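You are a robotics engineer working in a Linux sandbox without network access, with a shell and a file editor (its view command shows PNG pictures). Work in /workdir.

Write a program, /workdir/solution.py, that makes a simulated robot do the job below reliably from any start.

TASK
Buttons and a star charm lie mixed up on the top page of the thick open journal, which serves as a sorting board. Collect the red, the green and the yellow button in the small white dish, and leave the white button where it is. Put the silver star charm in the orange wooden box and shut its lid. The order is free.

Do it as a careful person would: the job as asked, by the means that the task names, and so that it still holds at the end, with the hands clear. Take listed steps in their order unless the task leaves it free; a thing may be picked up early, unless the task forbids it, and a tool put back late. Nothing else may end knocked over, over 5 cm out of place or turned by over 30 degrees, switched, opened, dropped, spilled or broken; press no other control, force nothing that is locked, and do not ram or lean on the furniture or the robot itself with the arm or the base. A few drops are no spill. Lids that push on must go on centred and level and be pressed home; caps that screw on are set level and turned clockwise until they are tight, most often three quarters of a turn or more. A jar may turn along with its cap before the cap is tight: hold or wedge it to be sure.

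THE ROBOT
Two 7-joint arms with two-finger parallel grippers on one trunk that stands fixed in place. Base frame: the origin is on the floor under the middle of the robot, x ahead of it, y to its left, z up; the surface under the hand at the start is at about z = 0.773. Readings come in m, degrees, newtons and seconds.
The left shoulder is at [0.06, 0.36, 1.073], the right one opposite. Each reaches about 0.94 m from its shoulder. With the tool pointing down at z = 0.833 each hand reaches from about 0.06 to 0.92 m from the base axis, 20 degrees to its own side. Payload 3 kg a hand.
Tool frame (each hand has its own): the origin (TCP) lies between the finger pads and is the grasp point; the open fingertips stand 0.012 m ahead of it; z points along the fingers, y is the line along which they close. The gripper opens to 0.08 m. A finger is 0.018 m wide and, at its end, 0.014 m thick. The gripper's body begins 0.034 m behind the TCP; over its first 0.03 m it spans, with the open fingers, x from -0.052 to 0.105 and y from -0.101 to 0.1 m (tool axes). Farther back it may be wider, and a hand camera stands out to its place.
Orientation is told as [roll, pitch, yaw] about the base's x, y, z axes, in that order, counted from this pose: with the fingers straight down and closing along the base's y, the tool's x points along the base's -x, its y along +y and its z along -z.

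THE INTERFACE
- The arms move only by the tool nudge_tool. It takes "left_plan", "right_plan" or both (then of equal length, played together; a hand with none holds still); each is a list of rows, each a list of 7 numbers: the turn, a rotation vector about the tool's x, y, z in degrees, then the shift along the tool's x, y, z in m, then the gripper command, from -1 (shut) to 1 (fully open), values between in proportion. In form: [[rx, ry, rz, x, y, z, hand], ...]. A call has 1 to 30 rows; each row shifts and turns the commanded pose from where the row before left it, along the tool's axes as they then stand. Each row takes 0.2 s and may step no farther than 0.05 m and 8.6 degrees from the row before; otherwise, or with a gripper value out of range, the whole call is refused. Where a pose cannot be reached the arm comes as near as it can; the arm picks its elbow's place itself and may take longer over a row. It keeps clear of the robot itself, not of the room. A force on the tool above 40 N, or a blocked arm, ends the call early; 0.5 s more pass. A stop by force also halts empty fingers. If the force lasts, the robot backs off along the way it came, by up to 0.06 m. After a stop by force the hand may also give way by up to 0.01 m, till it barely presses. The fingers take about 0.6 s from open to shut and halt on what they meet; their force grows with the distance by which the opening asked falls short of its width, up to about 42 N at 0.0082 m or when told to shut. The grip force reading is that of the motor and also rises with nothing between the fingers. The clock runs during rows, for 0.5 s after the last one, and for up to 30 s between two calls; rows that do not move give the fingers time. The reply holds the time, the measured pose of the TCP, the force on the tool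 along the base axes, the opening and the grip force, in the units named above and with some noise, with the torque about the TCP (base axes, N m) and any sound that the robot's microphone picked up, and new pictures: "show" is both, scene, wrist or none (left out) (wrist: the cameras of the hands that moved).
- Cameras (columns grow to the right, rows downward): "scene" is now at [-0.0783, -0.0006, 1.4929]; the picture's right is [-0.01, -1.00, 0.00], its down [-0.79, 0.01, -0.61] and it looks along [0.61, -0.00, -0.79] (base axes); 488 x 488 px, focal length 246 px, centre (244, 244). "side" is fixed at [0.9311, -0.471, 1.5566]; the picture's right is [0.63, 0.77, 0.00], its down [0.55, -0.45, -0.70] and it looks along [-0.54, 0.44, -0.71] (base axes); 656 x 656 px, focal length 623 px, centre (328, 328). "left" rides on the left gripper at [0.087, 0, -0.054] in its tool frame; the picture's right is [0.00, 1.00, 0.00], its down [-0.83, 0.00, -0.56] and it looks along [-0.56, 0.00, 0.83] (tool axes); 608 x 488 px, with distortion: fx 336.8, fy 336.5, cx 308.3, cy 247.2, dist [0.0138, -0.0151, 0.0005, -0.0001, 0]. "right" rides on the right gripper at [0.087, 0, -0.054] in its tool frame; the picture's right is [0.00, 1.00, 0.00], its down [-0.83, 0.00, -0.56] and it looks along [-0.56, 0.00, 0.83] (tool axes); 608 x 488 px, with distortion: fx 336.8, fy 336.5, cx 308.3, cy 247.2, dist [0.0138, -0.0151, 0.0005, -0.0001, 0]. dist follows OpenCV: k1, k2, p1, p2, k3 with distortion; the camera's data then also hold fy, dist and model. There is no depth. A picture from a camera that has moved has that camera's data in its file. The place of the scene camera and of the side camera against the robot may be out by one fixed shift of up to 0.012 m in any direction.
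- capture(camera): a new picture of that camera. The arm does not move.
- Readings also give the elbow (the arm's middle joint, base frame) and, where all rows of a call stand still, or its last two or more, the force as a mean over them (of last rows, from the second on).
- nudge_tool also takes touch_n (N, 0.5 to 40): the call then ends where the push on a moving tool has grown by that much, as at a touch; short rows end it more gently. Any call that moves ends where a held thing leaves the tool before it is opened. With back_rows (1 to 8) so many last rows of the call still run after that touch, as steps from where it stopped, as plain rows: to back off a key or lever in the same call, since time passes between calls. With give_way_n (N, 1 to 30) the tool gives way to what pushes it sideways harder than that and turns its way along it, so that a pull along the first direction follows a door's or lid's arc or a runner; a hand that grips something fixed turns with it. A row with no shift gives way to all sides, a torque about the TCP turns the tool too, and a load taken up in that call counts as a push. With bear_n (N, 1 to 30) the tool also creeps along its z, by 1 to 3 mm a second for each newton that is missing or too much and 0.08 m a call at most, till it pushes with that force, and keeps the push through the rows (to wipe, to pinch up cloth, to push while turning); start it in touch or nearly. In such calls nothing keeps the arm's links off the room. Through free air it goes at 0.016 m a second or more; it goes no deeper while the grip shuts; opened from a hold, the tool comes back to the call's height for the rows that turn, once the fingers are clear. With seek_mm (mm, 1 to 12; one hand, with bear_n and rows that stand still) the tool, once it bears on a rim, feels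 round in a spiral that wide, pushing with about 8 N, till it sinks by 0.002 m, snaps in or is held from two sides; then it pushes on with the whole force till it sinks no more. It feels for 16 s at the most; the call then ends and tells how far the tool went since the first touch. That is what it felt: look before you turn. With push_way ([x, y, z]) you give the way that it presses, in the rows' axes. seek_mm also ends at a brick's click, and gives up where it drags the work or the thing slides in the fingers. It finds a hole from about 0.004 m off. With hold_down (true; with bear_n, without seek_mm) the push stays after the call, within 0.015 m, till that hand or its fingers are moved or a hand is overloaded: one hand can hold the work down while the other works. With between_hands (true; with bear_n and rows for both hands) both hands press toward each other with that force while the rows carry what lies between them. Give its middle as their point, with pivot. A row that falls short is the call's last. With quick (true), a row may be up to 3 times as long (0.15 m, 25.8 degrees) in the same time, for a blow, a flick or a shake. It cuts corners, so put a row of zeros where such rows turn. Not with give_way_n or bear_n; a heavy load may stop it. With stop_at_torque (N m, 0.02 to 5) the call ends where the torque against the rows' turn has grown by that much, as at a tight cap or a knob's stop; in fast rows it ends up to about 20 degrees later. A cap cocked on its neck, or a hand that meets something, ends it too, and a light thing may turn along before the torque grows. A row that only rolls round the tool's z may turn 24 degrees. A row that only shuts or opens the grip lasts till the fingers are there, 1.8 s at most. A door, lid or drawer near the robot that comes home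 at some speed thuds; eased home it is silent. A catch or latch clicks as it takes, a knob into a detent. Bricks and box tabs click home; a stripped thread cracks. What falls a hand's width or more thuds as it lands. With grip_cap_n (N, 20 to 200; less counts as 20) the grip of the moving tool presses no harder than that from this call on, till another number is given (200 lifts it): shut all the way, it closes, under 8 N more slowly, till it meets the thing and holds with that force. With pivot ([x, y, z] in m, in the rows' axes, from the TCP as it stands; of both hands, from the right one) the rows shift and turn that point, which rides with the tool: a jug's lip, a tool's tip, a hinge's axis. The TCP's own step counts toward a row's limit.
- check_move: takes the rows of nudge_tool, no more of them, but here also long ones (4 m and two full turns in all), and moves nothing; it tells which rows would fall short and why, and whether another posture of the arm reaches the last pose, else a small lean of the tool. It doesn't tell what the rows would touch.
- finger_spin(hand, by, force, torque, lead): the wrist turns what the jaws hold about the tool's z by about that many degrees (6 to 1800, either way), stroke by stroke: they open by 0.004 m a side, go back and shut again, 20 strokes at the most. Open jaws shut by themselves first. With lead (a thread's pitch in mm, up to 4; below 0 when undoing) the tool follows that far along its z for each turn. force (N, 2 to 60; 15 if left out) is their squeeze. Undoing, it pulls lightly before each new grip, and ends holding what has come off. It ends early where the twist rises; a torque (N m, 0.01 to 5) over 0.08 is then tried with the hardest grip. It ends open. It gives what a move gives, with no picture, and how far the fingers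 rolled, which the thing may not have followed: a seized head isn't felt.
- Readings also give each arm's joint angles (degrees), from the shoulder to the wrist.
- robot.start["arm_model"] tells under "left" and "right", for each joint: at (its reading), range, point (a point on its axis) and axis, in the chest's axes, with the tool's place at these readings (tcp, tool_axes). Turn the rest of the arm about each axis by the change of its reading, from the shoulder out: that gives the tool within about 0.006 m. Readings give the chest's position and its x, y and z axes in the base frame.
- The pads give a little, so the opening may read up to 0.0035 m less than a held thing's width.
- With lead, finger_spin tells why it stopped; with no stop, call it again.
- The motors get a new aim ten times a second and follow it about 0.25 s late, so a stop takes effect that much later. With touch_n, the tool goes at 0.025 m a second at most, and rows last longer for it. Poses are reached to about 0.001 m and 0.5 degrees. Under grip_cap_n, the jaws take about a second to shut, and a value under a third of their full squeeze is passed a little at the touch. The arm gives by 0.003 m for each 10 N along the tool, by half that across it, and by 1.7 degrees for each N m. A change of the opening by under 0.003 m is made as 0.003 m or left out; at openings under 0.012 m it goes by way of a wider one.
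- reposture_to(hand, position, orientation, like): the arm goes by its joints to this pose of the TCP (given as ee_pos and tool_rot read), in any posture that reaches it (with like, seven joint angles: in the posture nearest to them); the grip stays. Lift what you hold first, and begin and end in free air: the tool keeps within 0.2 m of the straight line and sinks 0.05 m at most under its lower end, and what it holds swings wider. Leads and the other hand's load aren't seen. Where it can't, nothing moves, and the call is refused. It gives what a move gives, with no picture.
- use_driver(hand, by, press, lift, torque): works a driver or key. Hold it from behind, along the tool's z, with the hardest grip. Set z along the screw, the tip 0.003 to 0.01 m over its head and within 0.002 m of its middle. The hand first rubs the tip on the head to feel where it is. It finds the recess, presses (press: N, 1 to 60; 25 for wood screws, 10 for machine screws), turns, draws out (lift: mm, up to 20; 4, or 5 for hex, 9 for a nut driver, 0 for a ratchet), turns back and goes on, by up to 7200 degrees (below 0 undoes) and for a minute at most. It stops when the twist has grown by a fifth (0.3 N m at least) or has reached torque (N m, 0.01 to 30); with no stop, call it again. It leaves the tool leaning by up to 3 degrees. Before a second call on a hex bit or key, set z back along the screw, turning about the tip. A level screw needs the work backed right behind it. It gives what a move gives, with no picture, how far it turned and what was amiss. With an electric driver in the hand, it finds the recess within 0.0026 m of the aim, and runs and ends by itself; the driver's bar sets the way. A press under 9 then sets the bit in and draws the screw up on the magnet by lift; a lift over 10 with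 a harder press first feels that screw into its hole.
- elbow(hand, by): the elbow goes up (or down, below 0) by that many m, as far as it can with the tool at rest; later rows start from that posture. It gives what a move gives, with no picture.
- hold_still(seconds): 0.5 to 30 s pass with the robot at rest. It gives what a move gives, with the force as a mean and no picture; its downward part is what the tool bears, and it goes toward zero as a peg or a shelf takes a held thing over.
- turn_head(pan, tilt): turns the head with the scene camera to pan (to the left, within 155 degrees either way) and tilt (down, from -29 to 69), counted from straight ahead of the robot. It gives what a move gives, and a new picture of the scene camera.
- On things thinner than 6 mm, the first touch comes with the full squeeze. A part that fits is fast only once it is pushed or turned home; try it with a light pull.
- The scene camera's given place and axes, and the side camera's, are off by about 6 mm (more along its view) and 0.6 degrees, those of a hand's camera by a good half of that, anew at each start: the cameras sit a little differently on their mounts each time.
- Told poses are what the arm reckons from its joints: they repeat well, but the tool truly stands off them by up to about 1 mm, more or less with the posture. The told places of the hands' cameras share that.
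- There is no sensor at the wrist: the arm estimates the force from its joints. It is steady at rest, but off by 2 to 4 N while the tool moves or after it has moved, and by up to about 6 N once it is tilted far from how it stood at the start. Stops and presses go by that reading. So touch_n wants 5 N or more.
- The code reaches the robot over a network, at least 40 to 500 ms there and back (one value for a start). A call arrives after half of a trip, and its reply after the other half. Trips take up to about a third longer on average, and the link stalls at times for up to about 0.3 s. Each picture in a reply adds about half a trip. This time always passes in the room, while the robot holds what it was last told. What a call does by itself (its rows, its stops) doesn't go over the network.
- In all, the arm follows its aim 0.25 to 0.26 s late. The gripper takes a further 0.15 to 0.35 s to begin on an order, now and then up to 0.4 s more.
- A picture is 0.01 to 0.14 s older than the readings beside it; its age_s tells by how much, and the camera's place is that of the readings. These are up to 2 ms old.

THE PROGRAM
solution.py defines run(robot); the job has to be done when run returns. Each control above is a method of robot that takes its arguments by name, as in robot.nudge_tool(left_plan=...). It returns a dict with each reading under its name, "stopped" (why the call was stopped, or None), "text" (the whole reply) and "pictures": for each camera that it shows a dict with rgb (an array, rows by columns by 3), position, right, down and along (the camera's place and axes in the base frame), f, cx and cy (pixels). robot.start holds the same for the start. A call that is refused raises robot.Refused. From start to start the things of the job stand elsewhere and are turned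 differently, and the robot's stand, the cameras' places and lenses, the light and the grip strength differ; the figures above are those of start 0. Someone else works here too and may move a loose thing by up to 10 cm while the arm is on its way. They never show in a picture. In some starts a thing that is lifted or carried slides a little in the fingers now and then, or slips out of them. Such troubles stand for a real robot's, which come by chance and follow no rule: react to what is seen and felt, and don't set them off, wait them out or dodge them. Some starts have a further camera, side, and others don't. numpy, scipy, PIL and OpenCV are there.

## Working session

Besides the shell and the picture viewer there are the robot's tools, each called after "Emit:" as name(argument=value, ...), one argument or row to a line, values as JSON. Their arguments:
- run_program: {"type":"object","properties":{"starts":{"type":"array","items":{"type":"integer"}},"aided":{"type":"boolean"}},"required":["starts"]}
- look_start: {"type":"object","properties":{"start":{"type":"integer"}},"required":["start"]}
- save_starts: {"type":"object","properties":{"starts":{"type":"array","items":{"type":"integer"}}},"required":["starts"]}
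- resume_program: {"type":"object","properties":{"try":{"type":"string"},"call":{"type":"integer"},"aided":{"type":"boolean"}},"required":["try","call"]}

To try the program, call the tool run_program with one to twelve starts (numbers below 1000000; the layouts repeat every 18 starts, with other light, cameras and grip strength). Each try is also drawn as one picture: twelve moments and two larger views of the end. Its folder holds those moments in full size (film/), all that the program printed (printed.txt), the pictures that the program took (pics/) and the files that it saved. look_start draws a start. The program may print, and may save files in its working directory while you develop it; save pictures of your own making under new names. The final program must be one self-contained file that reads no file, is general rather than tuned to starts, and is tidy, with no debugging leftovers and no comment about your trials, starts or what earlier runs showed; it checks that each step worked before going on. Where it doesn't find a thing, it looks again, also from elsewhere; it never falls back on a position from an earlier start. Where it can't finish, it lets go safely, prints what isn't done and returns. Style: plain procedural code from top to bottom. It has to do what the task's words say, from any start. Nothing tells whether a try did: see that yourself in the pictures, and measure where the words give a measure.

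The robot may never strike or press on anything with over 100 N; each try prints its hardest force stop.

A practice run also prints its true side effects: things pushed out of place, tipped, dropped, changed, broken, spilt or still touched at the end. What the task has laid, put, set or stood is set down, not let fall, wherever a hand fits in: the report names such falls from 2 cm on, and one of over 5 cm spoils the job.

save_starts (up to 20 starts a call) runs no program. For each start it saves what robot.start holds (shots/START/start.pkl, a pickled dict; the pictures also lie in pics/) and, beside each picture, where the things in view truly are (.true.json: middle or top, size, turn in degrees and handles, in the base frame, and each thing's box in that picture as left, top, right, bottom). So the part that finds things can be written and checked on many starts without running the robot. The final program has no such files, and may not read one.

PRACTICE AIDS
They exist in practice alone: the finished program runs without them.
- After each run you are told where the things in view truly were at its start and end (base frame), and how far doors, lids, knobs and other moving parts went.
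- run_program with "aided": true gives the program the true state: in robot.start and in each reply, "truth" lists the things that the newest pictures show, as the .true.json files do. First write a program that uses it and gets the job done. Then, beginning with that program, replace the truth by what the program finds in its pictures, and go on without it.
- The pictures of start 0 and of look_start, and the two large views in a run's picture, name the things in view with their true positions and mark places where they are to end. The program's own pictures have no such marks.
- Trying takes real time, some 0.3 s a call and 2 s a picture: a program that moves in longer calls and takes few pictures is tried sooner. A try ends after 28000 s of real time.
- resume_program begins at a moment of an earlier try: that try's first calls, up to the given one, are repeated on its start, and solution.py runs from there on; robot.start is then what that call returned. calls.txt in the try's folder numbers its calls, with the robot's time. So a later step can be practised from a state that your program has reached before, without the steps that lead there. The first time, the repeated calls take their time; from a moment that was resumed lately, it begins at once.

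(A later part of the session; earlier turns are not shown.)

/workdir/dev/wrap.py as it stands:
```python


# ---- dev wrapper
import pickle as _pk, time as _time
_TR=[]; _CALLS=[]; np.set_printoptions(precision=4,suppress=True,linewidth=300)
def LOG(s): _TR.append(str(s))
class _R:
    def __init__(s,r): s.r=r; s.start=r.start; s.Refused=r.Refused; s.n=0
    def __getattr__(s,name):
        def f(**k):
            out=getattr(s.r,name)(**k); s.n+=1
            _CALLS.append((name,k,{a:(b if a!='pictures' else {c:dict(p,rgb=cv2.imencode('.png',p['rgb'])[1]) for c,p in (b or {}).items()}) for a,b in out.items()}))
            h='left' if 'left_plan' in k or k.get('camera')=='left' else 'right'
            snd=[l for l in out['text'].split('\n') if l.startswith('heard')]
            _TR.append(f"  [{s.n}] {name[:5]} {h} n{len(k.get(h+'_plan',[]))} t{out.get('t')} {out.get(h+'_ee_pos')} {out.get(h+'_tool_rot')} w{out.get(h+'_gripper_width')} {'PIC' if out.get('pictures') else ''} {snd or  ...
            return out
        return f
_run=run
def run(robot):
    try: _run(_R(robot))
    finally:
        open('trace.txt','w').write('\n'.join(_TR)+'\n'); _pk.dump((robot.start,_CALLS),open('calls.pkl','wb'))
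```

View /workdir/pics/m.png

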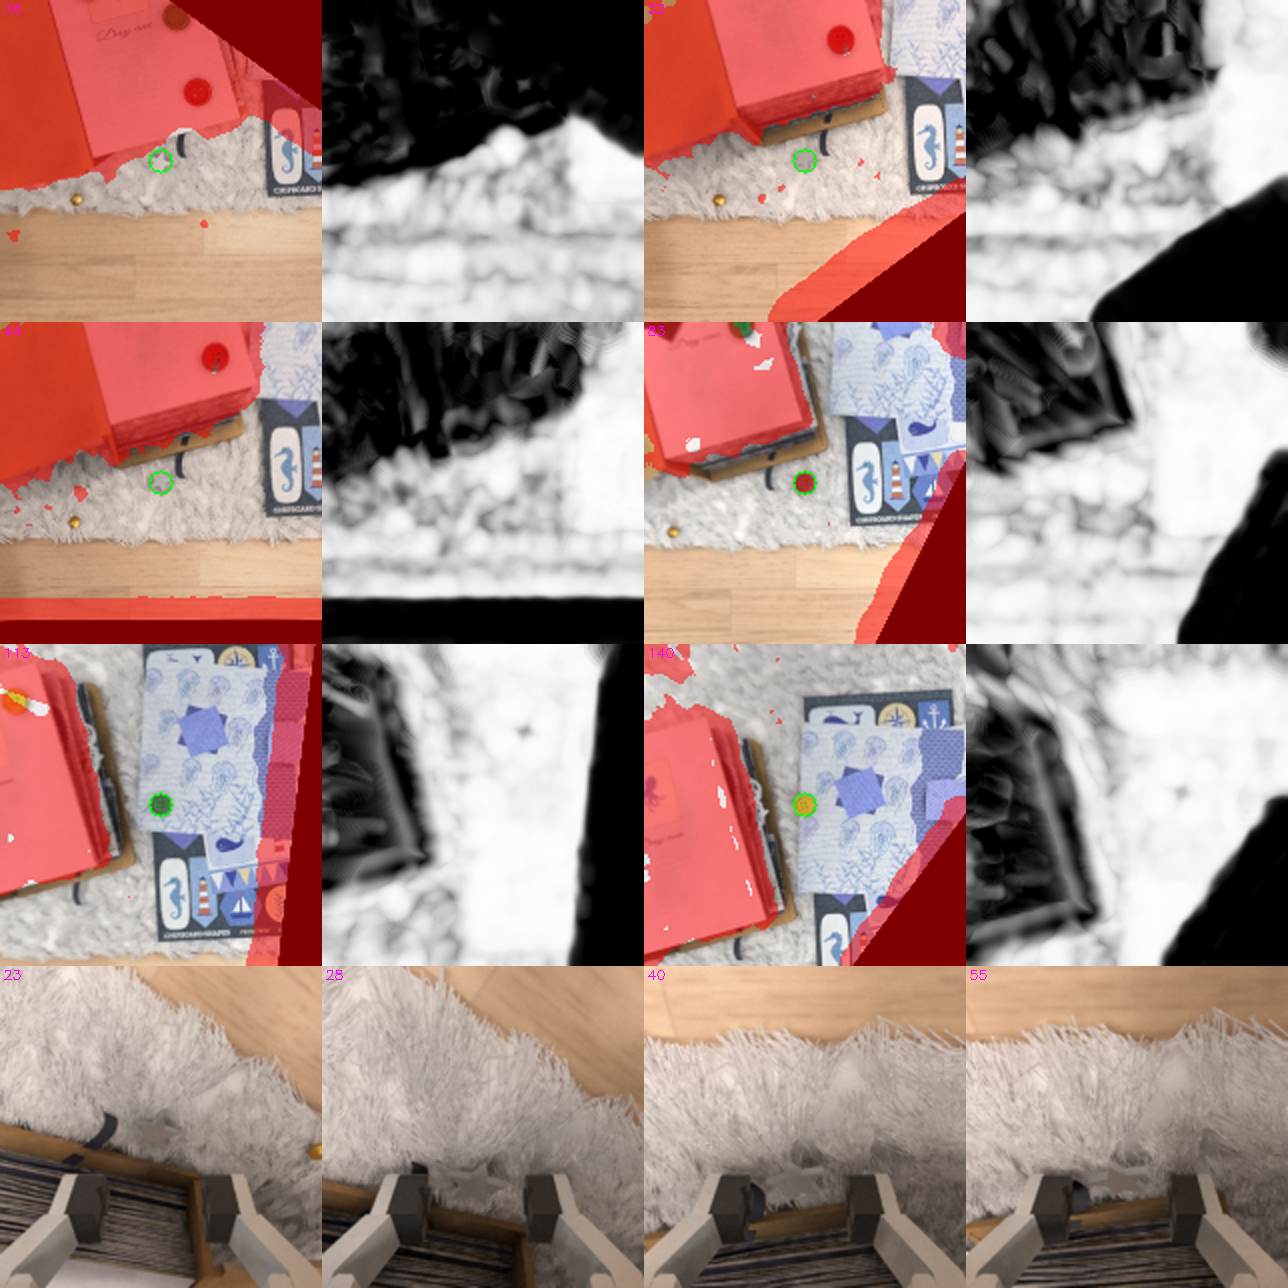

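```bash
cd /workdir; wc -l dev/*.py; cat dev/build.sh
```

```text
    10 dev/all.py
    33 dev/ba.py
    65 dev/cal.py
    26 dev/col.py
     1 dev/dl.py
    24 dev/drop.py
    51 dev/e1.py
    46 dev/e2.py
    18 dev/e3.py
    49 dev/explib.py
    20 dev/geo.py
    27 dev/gm.py
    14 dev/mont.py
   552 dev/p1.py
   545 dev/p1_v1.py
   716 dev/p2.py
   677 dev/p2_v1.py
    25 dev/rv.py
    24 dev/sd.py
    12 dev/t1.py
    14 dev/t2.py
    11 dev/t3.py
     8 dev/t4.py
    36 dev/t5.py
    15 dev/t6.py
    11 dev/t7.py
     4 dev/t8.py
    20 dev/t9.py
    19 dev/tb.py
    29 dev/ts.py
    28 dev/tv.py
    22 dev/wrap.py
  3152 total
#!/bin/bash
cd /workdir
if [ "$1" = final ]; then
  (sed '/^DEBUG = None/d' dev/p1.py; cat dev/p2.py) | grep -v -E '^\s*(LOG\(|if DEBUG is not None)' | cat -s | python3 -c "
import sys,re
s=sys.stdin.read()
s=re.sub(r'\n+(def |# -----)',r'\n\n\n\1',s)
s=re.sub(r'(\n#[^\n]*)\n\n\ndef ',r'\1\n\ndef ',s)
sys.stdout.write(s)" > solution.py
else
  cat dev/p1.py <(echo; echo) dev/p2.py dev/wrap.py $2 > solution.py
fi
python3 -c "import ast;ast.parse(open('/workdir/solution.py').read())"
```

```bash
cd /workdir; cat dev/p1.py
```

```text
"""Sort three buttons into the dish, put the silver star into the box and shut the box."""
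import math

import cv2
import numpy as np
from scipy.ndimage import map_coordinates
from scipy.optimize import minimize
from scipy.spatial.transform import Rotation

# Sizes in metres, angles in degrees.
TABLE_Z = 0.76
WORK_AREA = ((0.18, 0.98), (-0.70, 0.70))
PILE_HEIGHT = 0.07            # small things may lie up to this far above the table
BUTTON_RADIUS, BUTTON_HEIGHT = 0.0108, 0.004
STAR_RADIUS, STAR_NOTCH, STAR_HEIGHT = 0.0119, 0.0055, 0.003
DISH_RADIUS, DISH_HEIGHT, DISH_FLOOR = 0.050, 0.0255, 0.004
BOX_LENGTH, BOX_DEPTH, BOX_HEIGHT, BOX_FLOOR = 0.100, 0.070, 0.028, 0.004
LID_THICKNESS, LID_OPEN = 0.006, 110.0

# Lowest hue, highest hue and least saturation.
COLOURS = {
    "red": (-20, 12, 0.42),
    "green": (85, 150, 0.25),
    "yellow": (41, 68, 0.48),
    "orange": (15, 42, 0.61),
}

STAR_SURE, STAR_MAYBE = 0.43, 0.17     # scores

UP = np.array([0.0, 0.0, 1.0])
TOOL_DOWN = np.diag([-1.0, 1.0, -1.0])
LEVEL = np.zeros(3)           # no lean
FINGERTIP = 0.012             # how far the fingertips stand ahead of the TCP
FULL_OPENING = 0.08
OPENING = 0.036               # leaves room on both sides of a button or the star
HIGH_Z = TABLE_Z + 0.22       # the TCP is above everything that stands on the table
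HANDS = ("left", "right")
BUTTONS = ("red", "green", "yellow")
ATTEMPTS = 7


# ---------------------------------------------------------------- cameras

def heading(degrees):
    """Level unit vector(s) in the given direction."""
    a = np.radians(degrees)
    return np.stack([np.cos(a), np.sin(a), np.zeros_like(a)], -1)


def wrap(degrees, period=360.0):
    return (degrees + period / 2) % period - period / 2


def apart(a, b):
    """Level distance between two points."""
    return math.hypot(a[0] - b[0], a[1] - b[1])


def in_work_area(points):
    (x0, x1), (y0, y1) = WORK_AREA
    x, y = points[..., 0], points[..., 1]
    return (x > x0) & (x < x1) & (y > y0) & (y < y1)


def tool_pose(reading, hand):
    turn = Rotation.from_euler("xyz", reading[hand + "_tool_rot"], degrees=True)
    return np.array(reading[hand + "_ee_pos"], float), turn.as_matrix() @ TOOL_DOWN


def white_balance(picture):
    """Gains that make the commonest pale colour of a picture neutral."""
    rgb = cv2.GaussianBlur(np.asarray(picture["rgb"], np.float32)[..., :3], (0, 0), 2)[::4, ::4].reshape(-1, 3)
    tint = np.log(rgb[(rgb.min(1) > 90) & (rgb.max(1) < 250)])
    tint -= tint.mean(1, keepdims=True)
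    cast = np.zeros(3)
    for radius in (0.14, 0.10, 0.07, 0.05, 0.04):
        near = np.linalg.norm(tint - cast, axis=1) < radius
        if near.sum() > 200:
            cast = np.median(tint[near], axis=0)
    return np.exp(-cast).astype(np.float32)


def make_view(picture, gains):
    """A picture with its camera model and the images that the finders work on."""
    rgb = np.asarray(picture["rgb"], np.float32)[..., :3] * gains
    hsv = cv2.cvtColor(cv2.GaussianBlur(rgb, (0, 0), 0.7) / 255, cv2.COLOR_RGB2HSV)
    hsv[..., 0] = (hsv[..., 0] + 60) % 360 - 60
    f = picture["f"]
    return {
        "log": np.log(rgb + 25),
        "tint": (rgb - rgb.mean(2, keepdims=True)) / 255,
        "hsv": hsv,
        "free": np.ones(rgb.shape[:2], np.uint8),
        "pos": np.array(picture["position"], float),
        "axes": np.array([picture["right"], picture["down"], picture["along"]], float),
        "lens": np.array([[f, 0, picture["cx"]], [0, picture.get("fy", f), picture["cy"]], [0, 0, 1]]),
        "dist": np.array(picture.get("dist", np.zeros(5)), float),
    }


def project(view, points):
    """Pixels of points given in the base frame."""
    c = (points - view["pos"]) @ view["axes"].T
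    depth = np.maximum(c[..., 2], 1e-3)
    x, y = np.clip(c[..., 0] / depth, -4, 4), np.clip(c[..., 1] / depth, -4, 4)
    k1, k2, p1, p2, k3 = view["dist"]
    r2 = np.minimum(x * x + y * y, 2.0)
    grow = 1 + r2 * (k1 + r2 * (k2 + r2 * k3))
    bent = np.stack([x * grow + 2 * p1 * x * y + p2 * (r2 + 2 * x * x),
                     y * grow + 2 * p2 * x * y + p1 * (r2 + 2 * y * y)], -1)
    return bent * view["lens"].diagonal()[:2] + view["lens"][:2, 2]


def on_level(view, pixels, z):
    """Where the rays through these pixels meet the level z."""
    flat = cv2.undistortPoints(np.array(pixels, float).reshape(-1, 1, 2), view["lens"], view["dist"])[:, 0]
    rays = np.c_[flat, np.ones(len(flat))] @ view["axes"]
    return view["pos"] + rays * ((z - view["pos"][2]) / np.minimum(rays[:, 2:], -1e-3))


def sample(image, pixels):
    at = [pixels[..., 1], pixels[..., 0]]
    if image.ndim == 2:
        return map_coordinates(image, at, order=1, mode="nearest")
    return np.stack([map_coordinates(image[..., k], at, order=1, mode="nearest") for k in range(3)], -1)


def is_free(view, pixels):
    """Which pixels lie in the picture and are not covered by the fingers."""
    return map_coordinates(view["free"], [pixels[..., 1], pixels[..., 0]], order=0) > 0


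def colour_mask(hsv, colour, strictness=1.0):
    low, high, saturation = COLOURS[colour]
    hue = hsv[..., 0]
    return (hue > low) & (hue < high) & (hsv[..., 1] > saturation * strictness) & (hsv[..., 2] > 0.1)


def fill_hull(mask, pixels, value=1):
    hull = cv2.convexHull(np.round(pixels * 16).astype(np.int32))
    cv2.fillConvexPoly(mask, hull, value, shift=4)


def corners(xs, ys, zs):
    return np.array([[x, y, z] for x in xs for y in ys for z in zs], float)


def disc(centre, radius):
    """Points spread evenly over a level disc."""
    k = np.arange(80) + 0.5
    return centre + heading(k * 137.5) * (radius * np.sqrt(k / 80))[:, None]


# ---------------------------------------------------------------- fitting outlines

def edge_points(start, end, count):
    """Points along a straight edge, each with a neighbour that gives the edge's direction."""
    at = start + (end - start) * ((np.arange(count) + 0.5) / count)[:, None]
    return np.stack([at, at + (end - start) * 0.01], 1)


def across(view, edges):
    """Pixels of edge points, and the unit normals there."""
    pixels = project(view, edges)
    along = pixels[:, 1] - pixels[:, 0]
    along /= np.linalg.norm(along, axis=1, keepdims=True) + 1e-12
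    return pixels[:, 0], np.stack([-along[:, 1], along[:, 0]], 1)


def edge_score(view, image, edges, gap, contrast):
    """How clearly the image steps across the edges (0 to 1); in a one-channel image it has to fall."""
    pixels, normals = across(view, edges)
    sides = sample(image, np.stack([pixels - gap * normals, pixels + gap * normals]))
    step = sides[0] - sides[1]
    if step.ndim == 2:
        step = np.linalg.norm(step, axis=1)
    return float(np.mean(step / (np.abs(step) + contrast)))


def climb(score, guess, steps):
    """The nearest maximum of score, searched in about the given steps."""
    n = len(guess)
    result = minimize(lambda u: -score(guess + u * steps), np.zeros(n), method="Nelder-Mead",
                      options={"initial_simplex": np.r_[np.zeros((1, n)), np.eye(n)],
                               "xatol": 0.02, "fatol": 1e-4, "maxfev": 300})
    return guess + result.x * steps, -result.fun


def fit_outline(view, image, outline, guess, gaps, contrast, turns=0):
    """Lay outline(pose, seen_as) on the image's edges, coarse to fine. A pose is x, y, z and some angles.

    Gives the pose, its score and the share of the outline that is in sight.
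    """
    pose, score, share = np.array(guess, float), 0.0, 0.0
    for gap in gaps:
        start = pose.copy()
        seen = is_free(view, project(view, outline(start, start)[:, 0]))
        share = float(seen.mean())
        if share < 0.3:
            return pose, 0.0, share
        smooth = cv2.GaussianBlur(image, (0, 0), 0.7 * gap)
        ray = start[:3] - view["pos"]
        pixel = np.linalg.norm(ray) / view["lens"][0, 0]
        # The third step runs along the line of sight, so that it changes only the apparent size.
        ways = np.eye(3 + turns)
        ways[2, :3] = ray / np.linalg.norm(ray)
        steps = np.array([pixel, pixel, 4 * pixel] + [1.5] * turns) * gap
        shift, score = climb(
            lambda u: edge_score(view, smooth, outline(start + u @ ways, start)[seen], gap, contrast),
            np.zeros(3 + turns), steps)
        pose = start + shift @ ways
    return pose, score, share


def outline_match(view, edges):
    """For each edge point, how well the picture's edge runs along it: about 0 by chance, 1 at best."""
    pixels, normals = across(view, edges)
    smooth = cv2.GaussianBlur(view["log"], (0, 0), 0.9)
    over, along = (((sample(smooth, pixels + way) - sample(smooth, pixels - way)) ** 2).sum(1)
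                   for way in (normals, normals[:, ::-1] * [1, -1]))
    return (over - along) / (over + along + 0.03 ** 2) * is_free(view, pixels)


def circle_edges(centre, radius, count=60):
    angles = np.arange(count) * 360.0 / count
    return centre + radius * np.stack([heading(angles), heading(angles + 0.5)], 1)


def top_view(view, z, cell, reach):
    """The picture as seen from straight above on level z: points, and the doubled-angle edge field."""
    (x0, x1), (y0, y1) = WORK_AREA
    x, y = view["pos"][:2]
    grid = np.mgrid[max(x0, x - reach):min(x1, x + reach):cell, max(y0, y - reach):min(y1, y + reach):cell]
    points = np.stack([grid[0], grid[1], np.full(grid[0].shape, z)], -1)
    pixels = project(view, points).astype(np.float32)
    blur = max(0.6, 0.4 * cell * view["lens"][0, 0] / (view["pos"][2] - z))
    image = cv2.remap(cv2.GaussianBlur(view["log"], (0, 0), blur), pixels, None, cv2.INTER_LINEAR)
    free = cv2.erode(cv2.remap(view["free"], pixels, None, cv2.INTER_NEAREST), np.ones((3, 3), np.uint8))
    gx, gy = cv2.Sobel(image, -1, 0, 1) / 8, cv2.Sobel(image, -1, 1, 0) / 8
    weight = free / ((gx * gx + gy * gy).sum(2) + 0.02 ** 2)
    return points, ((gx * gx - gy * gy).sum(2) * weight, 2 * (gx * gy).sum(2) * weight)


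def match_outline(field, edges, cell):
    """For every cell of a top view, how well the edges there run along this outline."""
    half = int(np.abs(edges[..., :2]).max() / cell) + 2
    rows, cols = (np.round(edges[:, 0, :2] / cell).astype(int) + half).T
    along = edges[:, 1] - edges[:, 0]
    doubled = 2 * np.arctan2(along[:, 1], along[:, 0])
    total = 0
    for part, value in zip(field, (-np.cos(doubled), -np.sin(doubled))):
        kernel = np.zeros((2 * half + 1, 2 * half + 1), np.float32)
        np.add.at(kernel, (rows, cols), value / len(edges))
        total = total + cv2.filter2D(part.astype(np.float32), -1, kernel, borderType=cv2.BORDER_CONSTANT)
    return total


def peaks(scores, least, count):
    """Indices of the highest local maxima."""
    tops = np.argwhere((scores > least) & (scores >= cv2.dilate(scores, np.ones((13, 13), np.uint8))))
    return sorted(map(tuple, tops), key=lambda at: -scores[at])[:count]


# ---------------------------------------------------------------- the hands' cameras

def pad_edges(width):
    """Outline of the two dark finger pads as the hand's camera sees them, in the tool frame."""
    near, far, tip, root, thick, thin = 0.0091, -0.0075, 0.0088, -0.0067, 0.00937, 0.00794
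    lines = [((near, thick - 0.001, tip), (near, 0.001, tip), 6),
             ((near, thick, root + 0.002), (near, thick, tip - 0.001), 10),
             ((far + 0.002, thin, root), (near - 0.003, thin, root), 8),
             ((far, 0.002, root), (far, thin - 0.001, root), 6)]
    pad = np.concatenate([edge_points(np.array(a), np.array(b), n) for a, b, n in lines]) + [0, width / 2, 0]
    return np.concatenate([pad, (pad * [1, -1, 1])[:, ::-1]])


def corrected(view, error):
    """The view with its camera shifted along its own axes and rolled about its line of sight."""
    roll = Rotation.from_euler("z", error[3], degrees=True).as_matrix()
    return dict(view, pos=view["pos"] + error[:3] @ view["axes"], axes=roll @ view["axes"])


def mount_error(reading, hand):
    """How far the hand's camera sits off its told place, from where it sees the pads; and a score."""
    view = make_view(reading["pictures"][hand], 1.0)
    position, axes = tool_pose(reading, hand)
    edges = position + pad_edges(reading[hand + "_gripper_width"]) @ axes.T
    dark = -view["log"].mean(2)
    smooth = cv2.GaussianBlur(dark, (0, 0), 1.5)
    shifts = np.mgrid[-44:45:2, -44:45:2].reshape(2, -1).T
    depth = (edges[:, 0].mean(0) - view["pos"]) @ view["axes"][2]
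    best, error = -1.0, None
    for nearer in np.arange(-0.015, 0.016, 0.0015):
        pixels, normals = across(corrected(view, np.array([0, 0, nearer, 0])), edges)
        at = pixels + shifts[:, None]
        scores = np.minimum(sample(smooth, at - 2 * normals) - sample(smooth, at + 2 * normals), 0.4).mean(1)
        if scores.max() > best:
            best = scores.max()
            error = np.r_[-shifts[scores.argmax()] * (depth - nearer) / view["lens"][0, 0], nearer, 0]
    brightness = -cv2.GaussianBlur(np.exp(view["log"]).mean(2), (0, 0), 0.8)
    for _ in range(2):
        error, score = climb(lambda e: edge_score(corrected(view, e), brightness, edges, 1.0, 30),
                             error, np.array([0.0004, 0.0004, 0.001, 0.3]))
    return error, score


def hand_view(reading, hand, error, gains):
    """The corrected view of a hand's camera, with the fingers masked."""
    view = corrected(make_view(reading["pictures"][hand], gains), error)
    position, axes = tool_pose(reading, hand)
    half = reading[hand + "_gripper_width"] / 2
    pad = corners((-0.0085, 0.010), (half - 0.001, half + 0.015), (-0.008, 0.0095))
    shank = np.r_[corners((-0.010, 0.011), (half + 0.006, half + 0.018), (-0.006,)),
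                  corners((-0.012, 0.013), (half + 0.004, half + 0.029), (-0.040,))]
    for part in (pad, shank):
        for side in (1, -1):
            fill_hull(view["free"], project(view, position + (part * [1, side, 1]) @ axes.T), 0)
    return view


# ---------------------------------------------------------------- finding things
# Each finder gives a list of poses, best first. A pose begins with the middle of the thing's underside.

def lies_low(pose, slack):
    return in_work_area(pose) and TABLE_Z - slack < pose[2] < TABLE_Z + PILE_HEIGHT + slack


def button_edges(view, pose):
    """A button's silhouette: its upper rim on the far side, its lower rim on the near side."""
    pixel = np.linalg.norm(pose[:3] - view["pos"]) / view["lens"][0, 0]
    edges = circle_edges(pose[:3], BUTTON_RADIUS - pixel, 40)     # the colour fades a pixel short of the rim
    away = (pose[:3] - view["pos"]) * [1, 1, 0]
    far = (edges - pose[:3]) @ away / (BUTTON_RADIUS * np.linalg.norm(away) + 1e-9)
    edges[..., 2] += BUTTON_HEIGHT * (0.5 + 0.3 * np.tanh(4 * far))
    return edges


def find_buttons(view, colour):
    mask = (colour_mask(view["hsv"], colour) & (view["free"] > 0)).astype(np.uint8)
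    mask = cv2.morphologyEx(mask, cv2.MORPH_CLOSE, np.ones((3, 3), np.uint8))
    found = []
    for blob in cv2.findContours(mask, cv2.RETR_EXTERNAL, cv2.CHAIN_APPROX_NONE)[0]:
        if len(blob) < 14:
            continue
        rim = on_level(view, cv2.convexHull(blob), TABLE_Z)
        middle, radius = cv2.minEnclosingCircle((rim[:, :2] * 1000).astype(np.float32))
        radius /= 1000
        if not 0.7 < radius / BUTTON_RADIUS < 3.5 or cv2.contourArea(rim[:, :2].astype(np.float32)) < 1.2 * radius ** 2:
            continue
        ray = np.r_[np.array(middle) / 1000, TABLE_Z] - view["pos"]
        guess = view["pos"] + ray * (BUTTON_RADIUS / radius) - UP * BUTTON_HEIGHT / 2
        slack = 0.25 * np.linalg.norm(ray)
        if not lies_low(guess, slack):
            continue
        gaps = (2.5, 1.2) if len(blob) > 80 else (1.2, 1.0)
        pose, score, share = fit_outline(view, view["tint"], lambda p, _: button_edges(view, p), guess, gaps, 0.1)
        middle = pose + UP * BUTTON_HEIGHT / 2
        inside, around = project(view, disc(middle, 0.0095)), project(view, circle_edges(middle, 0.0155)[:, 0])
        filled = sample(mask, np.round(inside[is_free(view, inside)])).sum() / max(is_free(view, inside).sum(), 1)
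        spilt = sample(mask, np.round(around)).mean()
        if DEBUG is not None: DEBUG.append((pose, score, filled, spilt, share))
        if share > 0.5 and score > 0.12 and filled > 0.2 and spilt < 0.15 and lies_low(pose, slack / 2):
            found.append((score + filled, pose))
    return [pose for _, pose in sorted(found, key=lambda item: -item[0])]


def star_edges(pose, eye=None):
    """A star's upper edges, and the lower edges of those of its sides that face the eye."""
    radii = np.where(np.arange(11) % 2, STAR_NOTCH, STAR_RADIUS)
    points = heading(pose[3] + 36.0 * np.arange(11)) * radii[:, None]
    at = points[:-1, None] + (points[1:] - points[:-1])[:, None] * np.linspace(0.12, 0.88, 6)[:, None]
    edges = np.stack([at, at + 0.01 * (points[1:] - points[:-1])[:, None]], 2) + pose[:3]
    upper = edges.reshape(-1, 2, 3) + UP * STAR_HEIGHT
    return upper if eye is None else np.r_[upper, edges[eye].reshape(-1, 2, 3)]


def star_sides_facing(view, pose):
    sides = star_edges(pose)[::6]
    outward = np.cross(sides[:, 1] - sides[:, 0], UP)
    toward = view["pos"] - pose[:3]
    return outward @ toward > 0.25 * np.linalg.norm(outward, axis=1) * np.linalg.norm(toward)


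def fit_star(view, guess):
    return fit_outline(view, view["log"], lambda p, s: star_edges(p, star_sides_facing(view, s)),
                       guess, (1.5, 1.0), 0.15, turns=1)


def star_score(view, pose):
    """How much this looks like the silver star: all ten edges, and an even face without colour."""
    top = pose[:3] + UP * STAR_HEIGHT
    face = project(view, np.r_[disc(top, 0.0045), top + 0.007 * heading(pose[3] + 72.0 * np.arange(5)).repeat(8, 0)])
    hue, saturation, value = sample(view["hsv"], face).T
    ground = sample(view["hsv"], project(view, circle_edges(top, 0.0135)[:, 0]))
    on_blue = np.mean((ground[:, 0] > 190) & (ground[:, 0] < 260) & (ground[:, 1] > 0.25)) > 0.6
    printed = on_blue and 20 < np.median(hue) < 80 and np.median(saturation) > 0.06
    sides = np.sort(outline_match(view, star_edges(pose)).reshape(10, -1).mean(1))
    uneven = np.std(np.log(value + 0.1))
    if DEBUG is not None: DEBUG.append((pose, (sides.mean() + sides[:4].mean()) / 2 - 2 * uneven, np.median(saturation), uneven, printed))
    if printed or np.median(saturation) > 0.27:
        return 0.0
    return (sides.mean() + sides[:4].mean()) / 2 - 2 * uneven


def star_candidates(view):
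    """Score and pose of what might be the silver star. A pose's fourth number is the direction of one point."""
    cell, guesses = 0.0008, []
    for z in TABLE_Z + np.linspace(0.005, PILE_HEIGHT - 0.005, 4):
        if view["pos"][2] - z < 0.04:
            continue
        points, field = top_view(view, z, cell, min(0.3, 1.8 * (view["pos"][2] - z)))
        if min(points.shape[:2]) < 40:
            continue
        turns = np.arange(0.0, 72.0, 8.0)
        scores = np.array([match_outline(field, star_edges(np.array([0, 0, 0, turn])), cell) for turn in turns])
        for at in peaks(scores.max(0), 0.3, 5):
            best = scores[:, at[0], at[1]]
            guesses.append((best.max(), np.r_[points[at] - UP * STAR_HEIGHT, turns[best.argmax()]]))
    found, tried = [], []
    for _, guess in sorted(guesses, key=lambda item: -item[0]):
        pixel = project(view, guess[:3])
        if len(tried) >= 8 or any(np.linalg.norm(pixel - other) < 8 for other in tried):
            continue
        tried.append(pixel)
        pose, _, share = fit_star(view, guess)
        if share > 0.6 and lies_low(pose, 0.03):
            found.append((star_score(view, pose), pose))
    return sorted(found, key=lambda item: -item[0])


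def find_stars(view, least=STAR_SURE):
    if "stars" not in view:
        view["stars"] = star_candidates(view)
    return [pose for score, pose in view["stars"] if score > least]


def find_dishes(view):
    cell = 0.002
    points, field = top_view(view, TABLE_Z + DISH_HEIGHT, cell, 1.0)
    scores = match_outline(field, circle_edges(np.zeros(3), DISH_RADIUS, 160), cell)
    found = []
    for at in peaks(scores, 0.25, 6):
        pose, _, share = fit_outline(view, view["log"], lambda p, _: circle_edges(p + UP * DISH_HEIGHT, DISH_RADIUS),
                                     points[at] - UP * DISH_HEIGHT, (2.0, 1.0), 0.2)
        rim = pose + UP * DISH_HEIGHT
        wall = project(view, circle_edges(rim - UP * 0.003, 0.88 * DISH_RADIUS, 90)[:, 0])
        wall = wall[is_free(view, wall)]
        slack = 0.08 * np.linalg.norm(rim - view["pos"])
        if share < 0.5 or len(wall) < 30 or not -slack < pose[2] - TABLE_Z < slack + 0.015:
            continue
        pale = np.mean(sample(view["hsv"][..., 1], wall) < 0.22)
        rough = np.abs(np.diff(sample(view["log"], wall).mean(1))).mean()
        score = (outline_match(view, circle_edges(rim, DISH_RADIUS)).mean() / share - 6 * rough) * math.sqrt(share)
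        if DEBUG is not None: DEBUG.append((pose, score, pale, share))
        if score > 0.55 and pale > 0.7:
            found.append((score, pose))
    return [pose for _, pose in sorted(found, key=lambda item: -item[0])]


def box_axes(pose):
    """Rows: from the box's front to its hinge, along the hinge, up."""
    return np.array([heading(pose[3]), heading(pose[3] + 90), UP])


def box_parts(pose):
    """Corners of the body and of the lid. A box's pose: x, y, z, direction of the hinge's side, lid angle."""
    ends = (-BOX_LENGTH / 2, BOX_LENGTH / 2)
    body = corners((-BOX_DEPTH / 2, BOX_DEPTH / 2), ends, (0, BOX_HEIGHT))
    c, s = math.cos(math.radians(pose[4])), math.sin(math.radians(pose[4]))
    lid = corners((-BOX_DEPTH, 0), ends, (0, LID_THICKNESS)) @ np.array([[c, 0, -s], [0, 1, 0], [s, 0, c]])
    return pose[:3] + np.array([body, lid + [BOX_DEPTH / 2, 0, BOX_HEIGHT]]) @ box_axes(pose)


def box_mask(view, pose):
    mask = np.zeros_like(view["free"])
    for part in box_parts(pose):
        fill_hull(mask, project(view, part))
    return mask


def box_edges(pose):
    first, second = np.array([(i, i + k) for k in (1, 2, 4) for i in range(8) if not i & k]).T
    parts = box_parts(pose)
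    start, run = parts[:, first, None], (parts[:, second] - parts[:, first])[:, :, None]
    at = start + run * np.linspace(0.1, 0.9, 9)[:, None]
    return np.stack([at, at + 0.01 * run], 3).reshape(-1, 2, 3)


def box_silhouette(view):
    """An outline for fit_outline: those edges of the box that lie on its silhouette."""
    chosen = {}

    def outline(pose, seen_as):
        if seen_as.tobytes() not in chosen:
            pixels, normals = across(view, box_edges(seen_as))
            hulls = [cv2.convexHull(project(view, part).astype(np.float32)) for part in box_parts(seen_as)]
            chosen[seen_as.tobytes()] = [
                np.array([all(cv2.pointPolygonTest(hull, tuple(map(float, p)), False) < 0 for hull in hulls)
                          for p in pixels + side * 0.3 * normals]) for side in (1, -1)]
        ahead, behind = chosen[seen_as.tobytes()]
        edges = box_edges(pose)
        return np.r_[edges[ahead], edges[behind][:, ::-1]]
    return outline


def box_overlap(view, orange, pose):
    """Overlap over union of the box's silhouette and an orange patch."""
    mask = (box_mask(view, pose) & view["free"]) > 0
    return (mask & orange).sum() / max((mask | orange).sum(), 1)


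def find_boxes(view):
    """Boxes with their lids open."""
    lid = LID_OPEN
    mask = (colour_mask(view["hsv"], "orange") & (view["free"] > 0)).astype(np.uint8)
    mask = cv2.morphologyEx(mask, cv2.MORPH_CLOSE, np.ones((7, 7), np.uint8))
    found = []
    for blob in cv2.findContours(mask, cv2.RETR_EXTERNAL, cv2.CHAIN_APPROX_SIMPLE)[0]:
        ground = on_level(view, blob, TABLE_Z + BOX_HEIGHT)
        if not 0.0035 < cv2.contourArea(ground[:, :2].astype(np.float32)) < 0.08 or not in_work_area(ground.mean(0)):
            continue
        orange = cv2.drawContours(np.zeros_like(mask), [blob], -1, 1, -1) & view["free"] > 0
        middle = np.argwhere(orange).mean(0)[::-1]
        guesses = []
        for turn in range(0, 360, 10):
            pose = np.r_[on_level(view, middle, TABLE_Z + BOX_HEIGHT)[0, :2], TABLE_Z, turn, lid]
            for _ in range(3):
                drawn = cv2.moments(box_mask(view, pose) & view["free"], True)
                if drawn["m00"] > 0:
                    ends = on_level(view, [middle, (drawn["m10"] / drawn["m00"], drawn["m01"] / drawn["m00"])],
                                    TABLE_Z + 1.5 * BOX_HEIGHT)
                    pose[:3] += ends[0] - ends[1]
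            guesses.append((box_overlap(view, orange, pose), pose))
        tried = []
        for _, guess in sorted(guesses, key=lambda item: -item[0]):
            if len(tried) == 3 or any(abs(wrap(guess[3] - turn)) < 35 for turn in tried):
                continue
            tried.append(guess[3])
            silhouette = box_silhouette(view)
            pose, score, share = fit_outline(
                view, view["hsv"][..., 1], lambda p, s: silhouette(np.r_[p, lid], np.r_[s, lid]),
                guess[:4], (5.0, 2.5, 1.2), 0.1, turns=1)
            pose = np.r_[pose, lid]
            overlap = box_overlap(view, orange, pose)
            if DEBUG is not None: DEBUG.append((pose, score, overlap, share))
            slack = 0.08 * np.linalg.norm(pose[:3] - view["pos"])
            if share > 0.5 and score > 0.5 and overlap > 0.7 and -slack < pose[2] - TABLE_Z < slack + 0.015:
                found.append((score + overlap, pose))
    return [pose for _, pose in sorted(found, key=lambda item: -item[0])]


DEBUG = None
```

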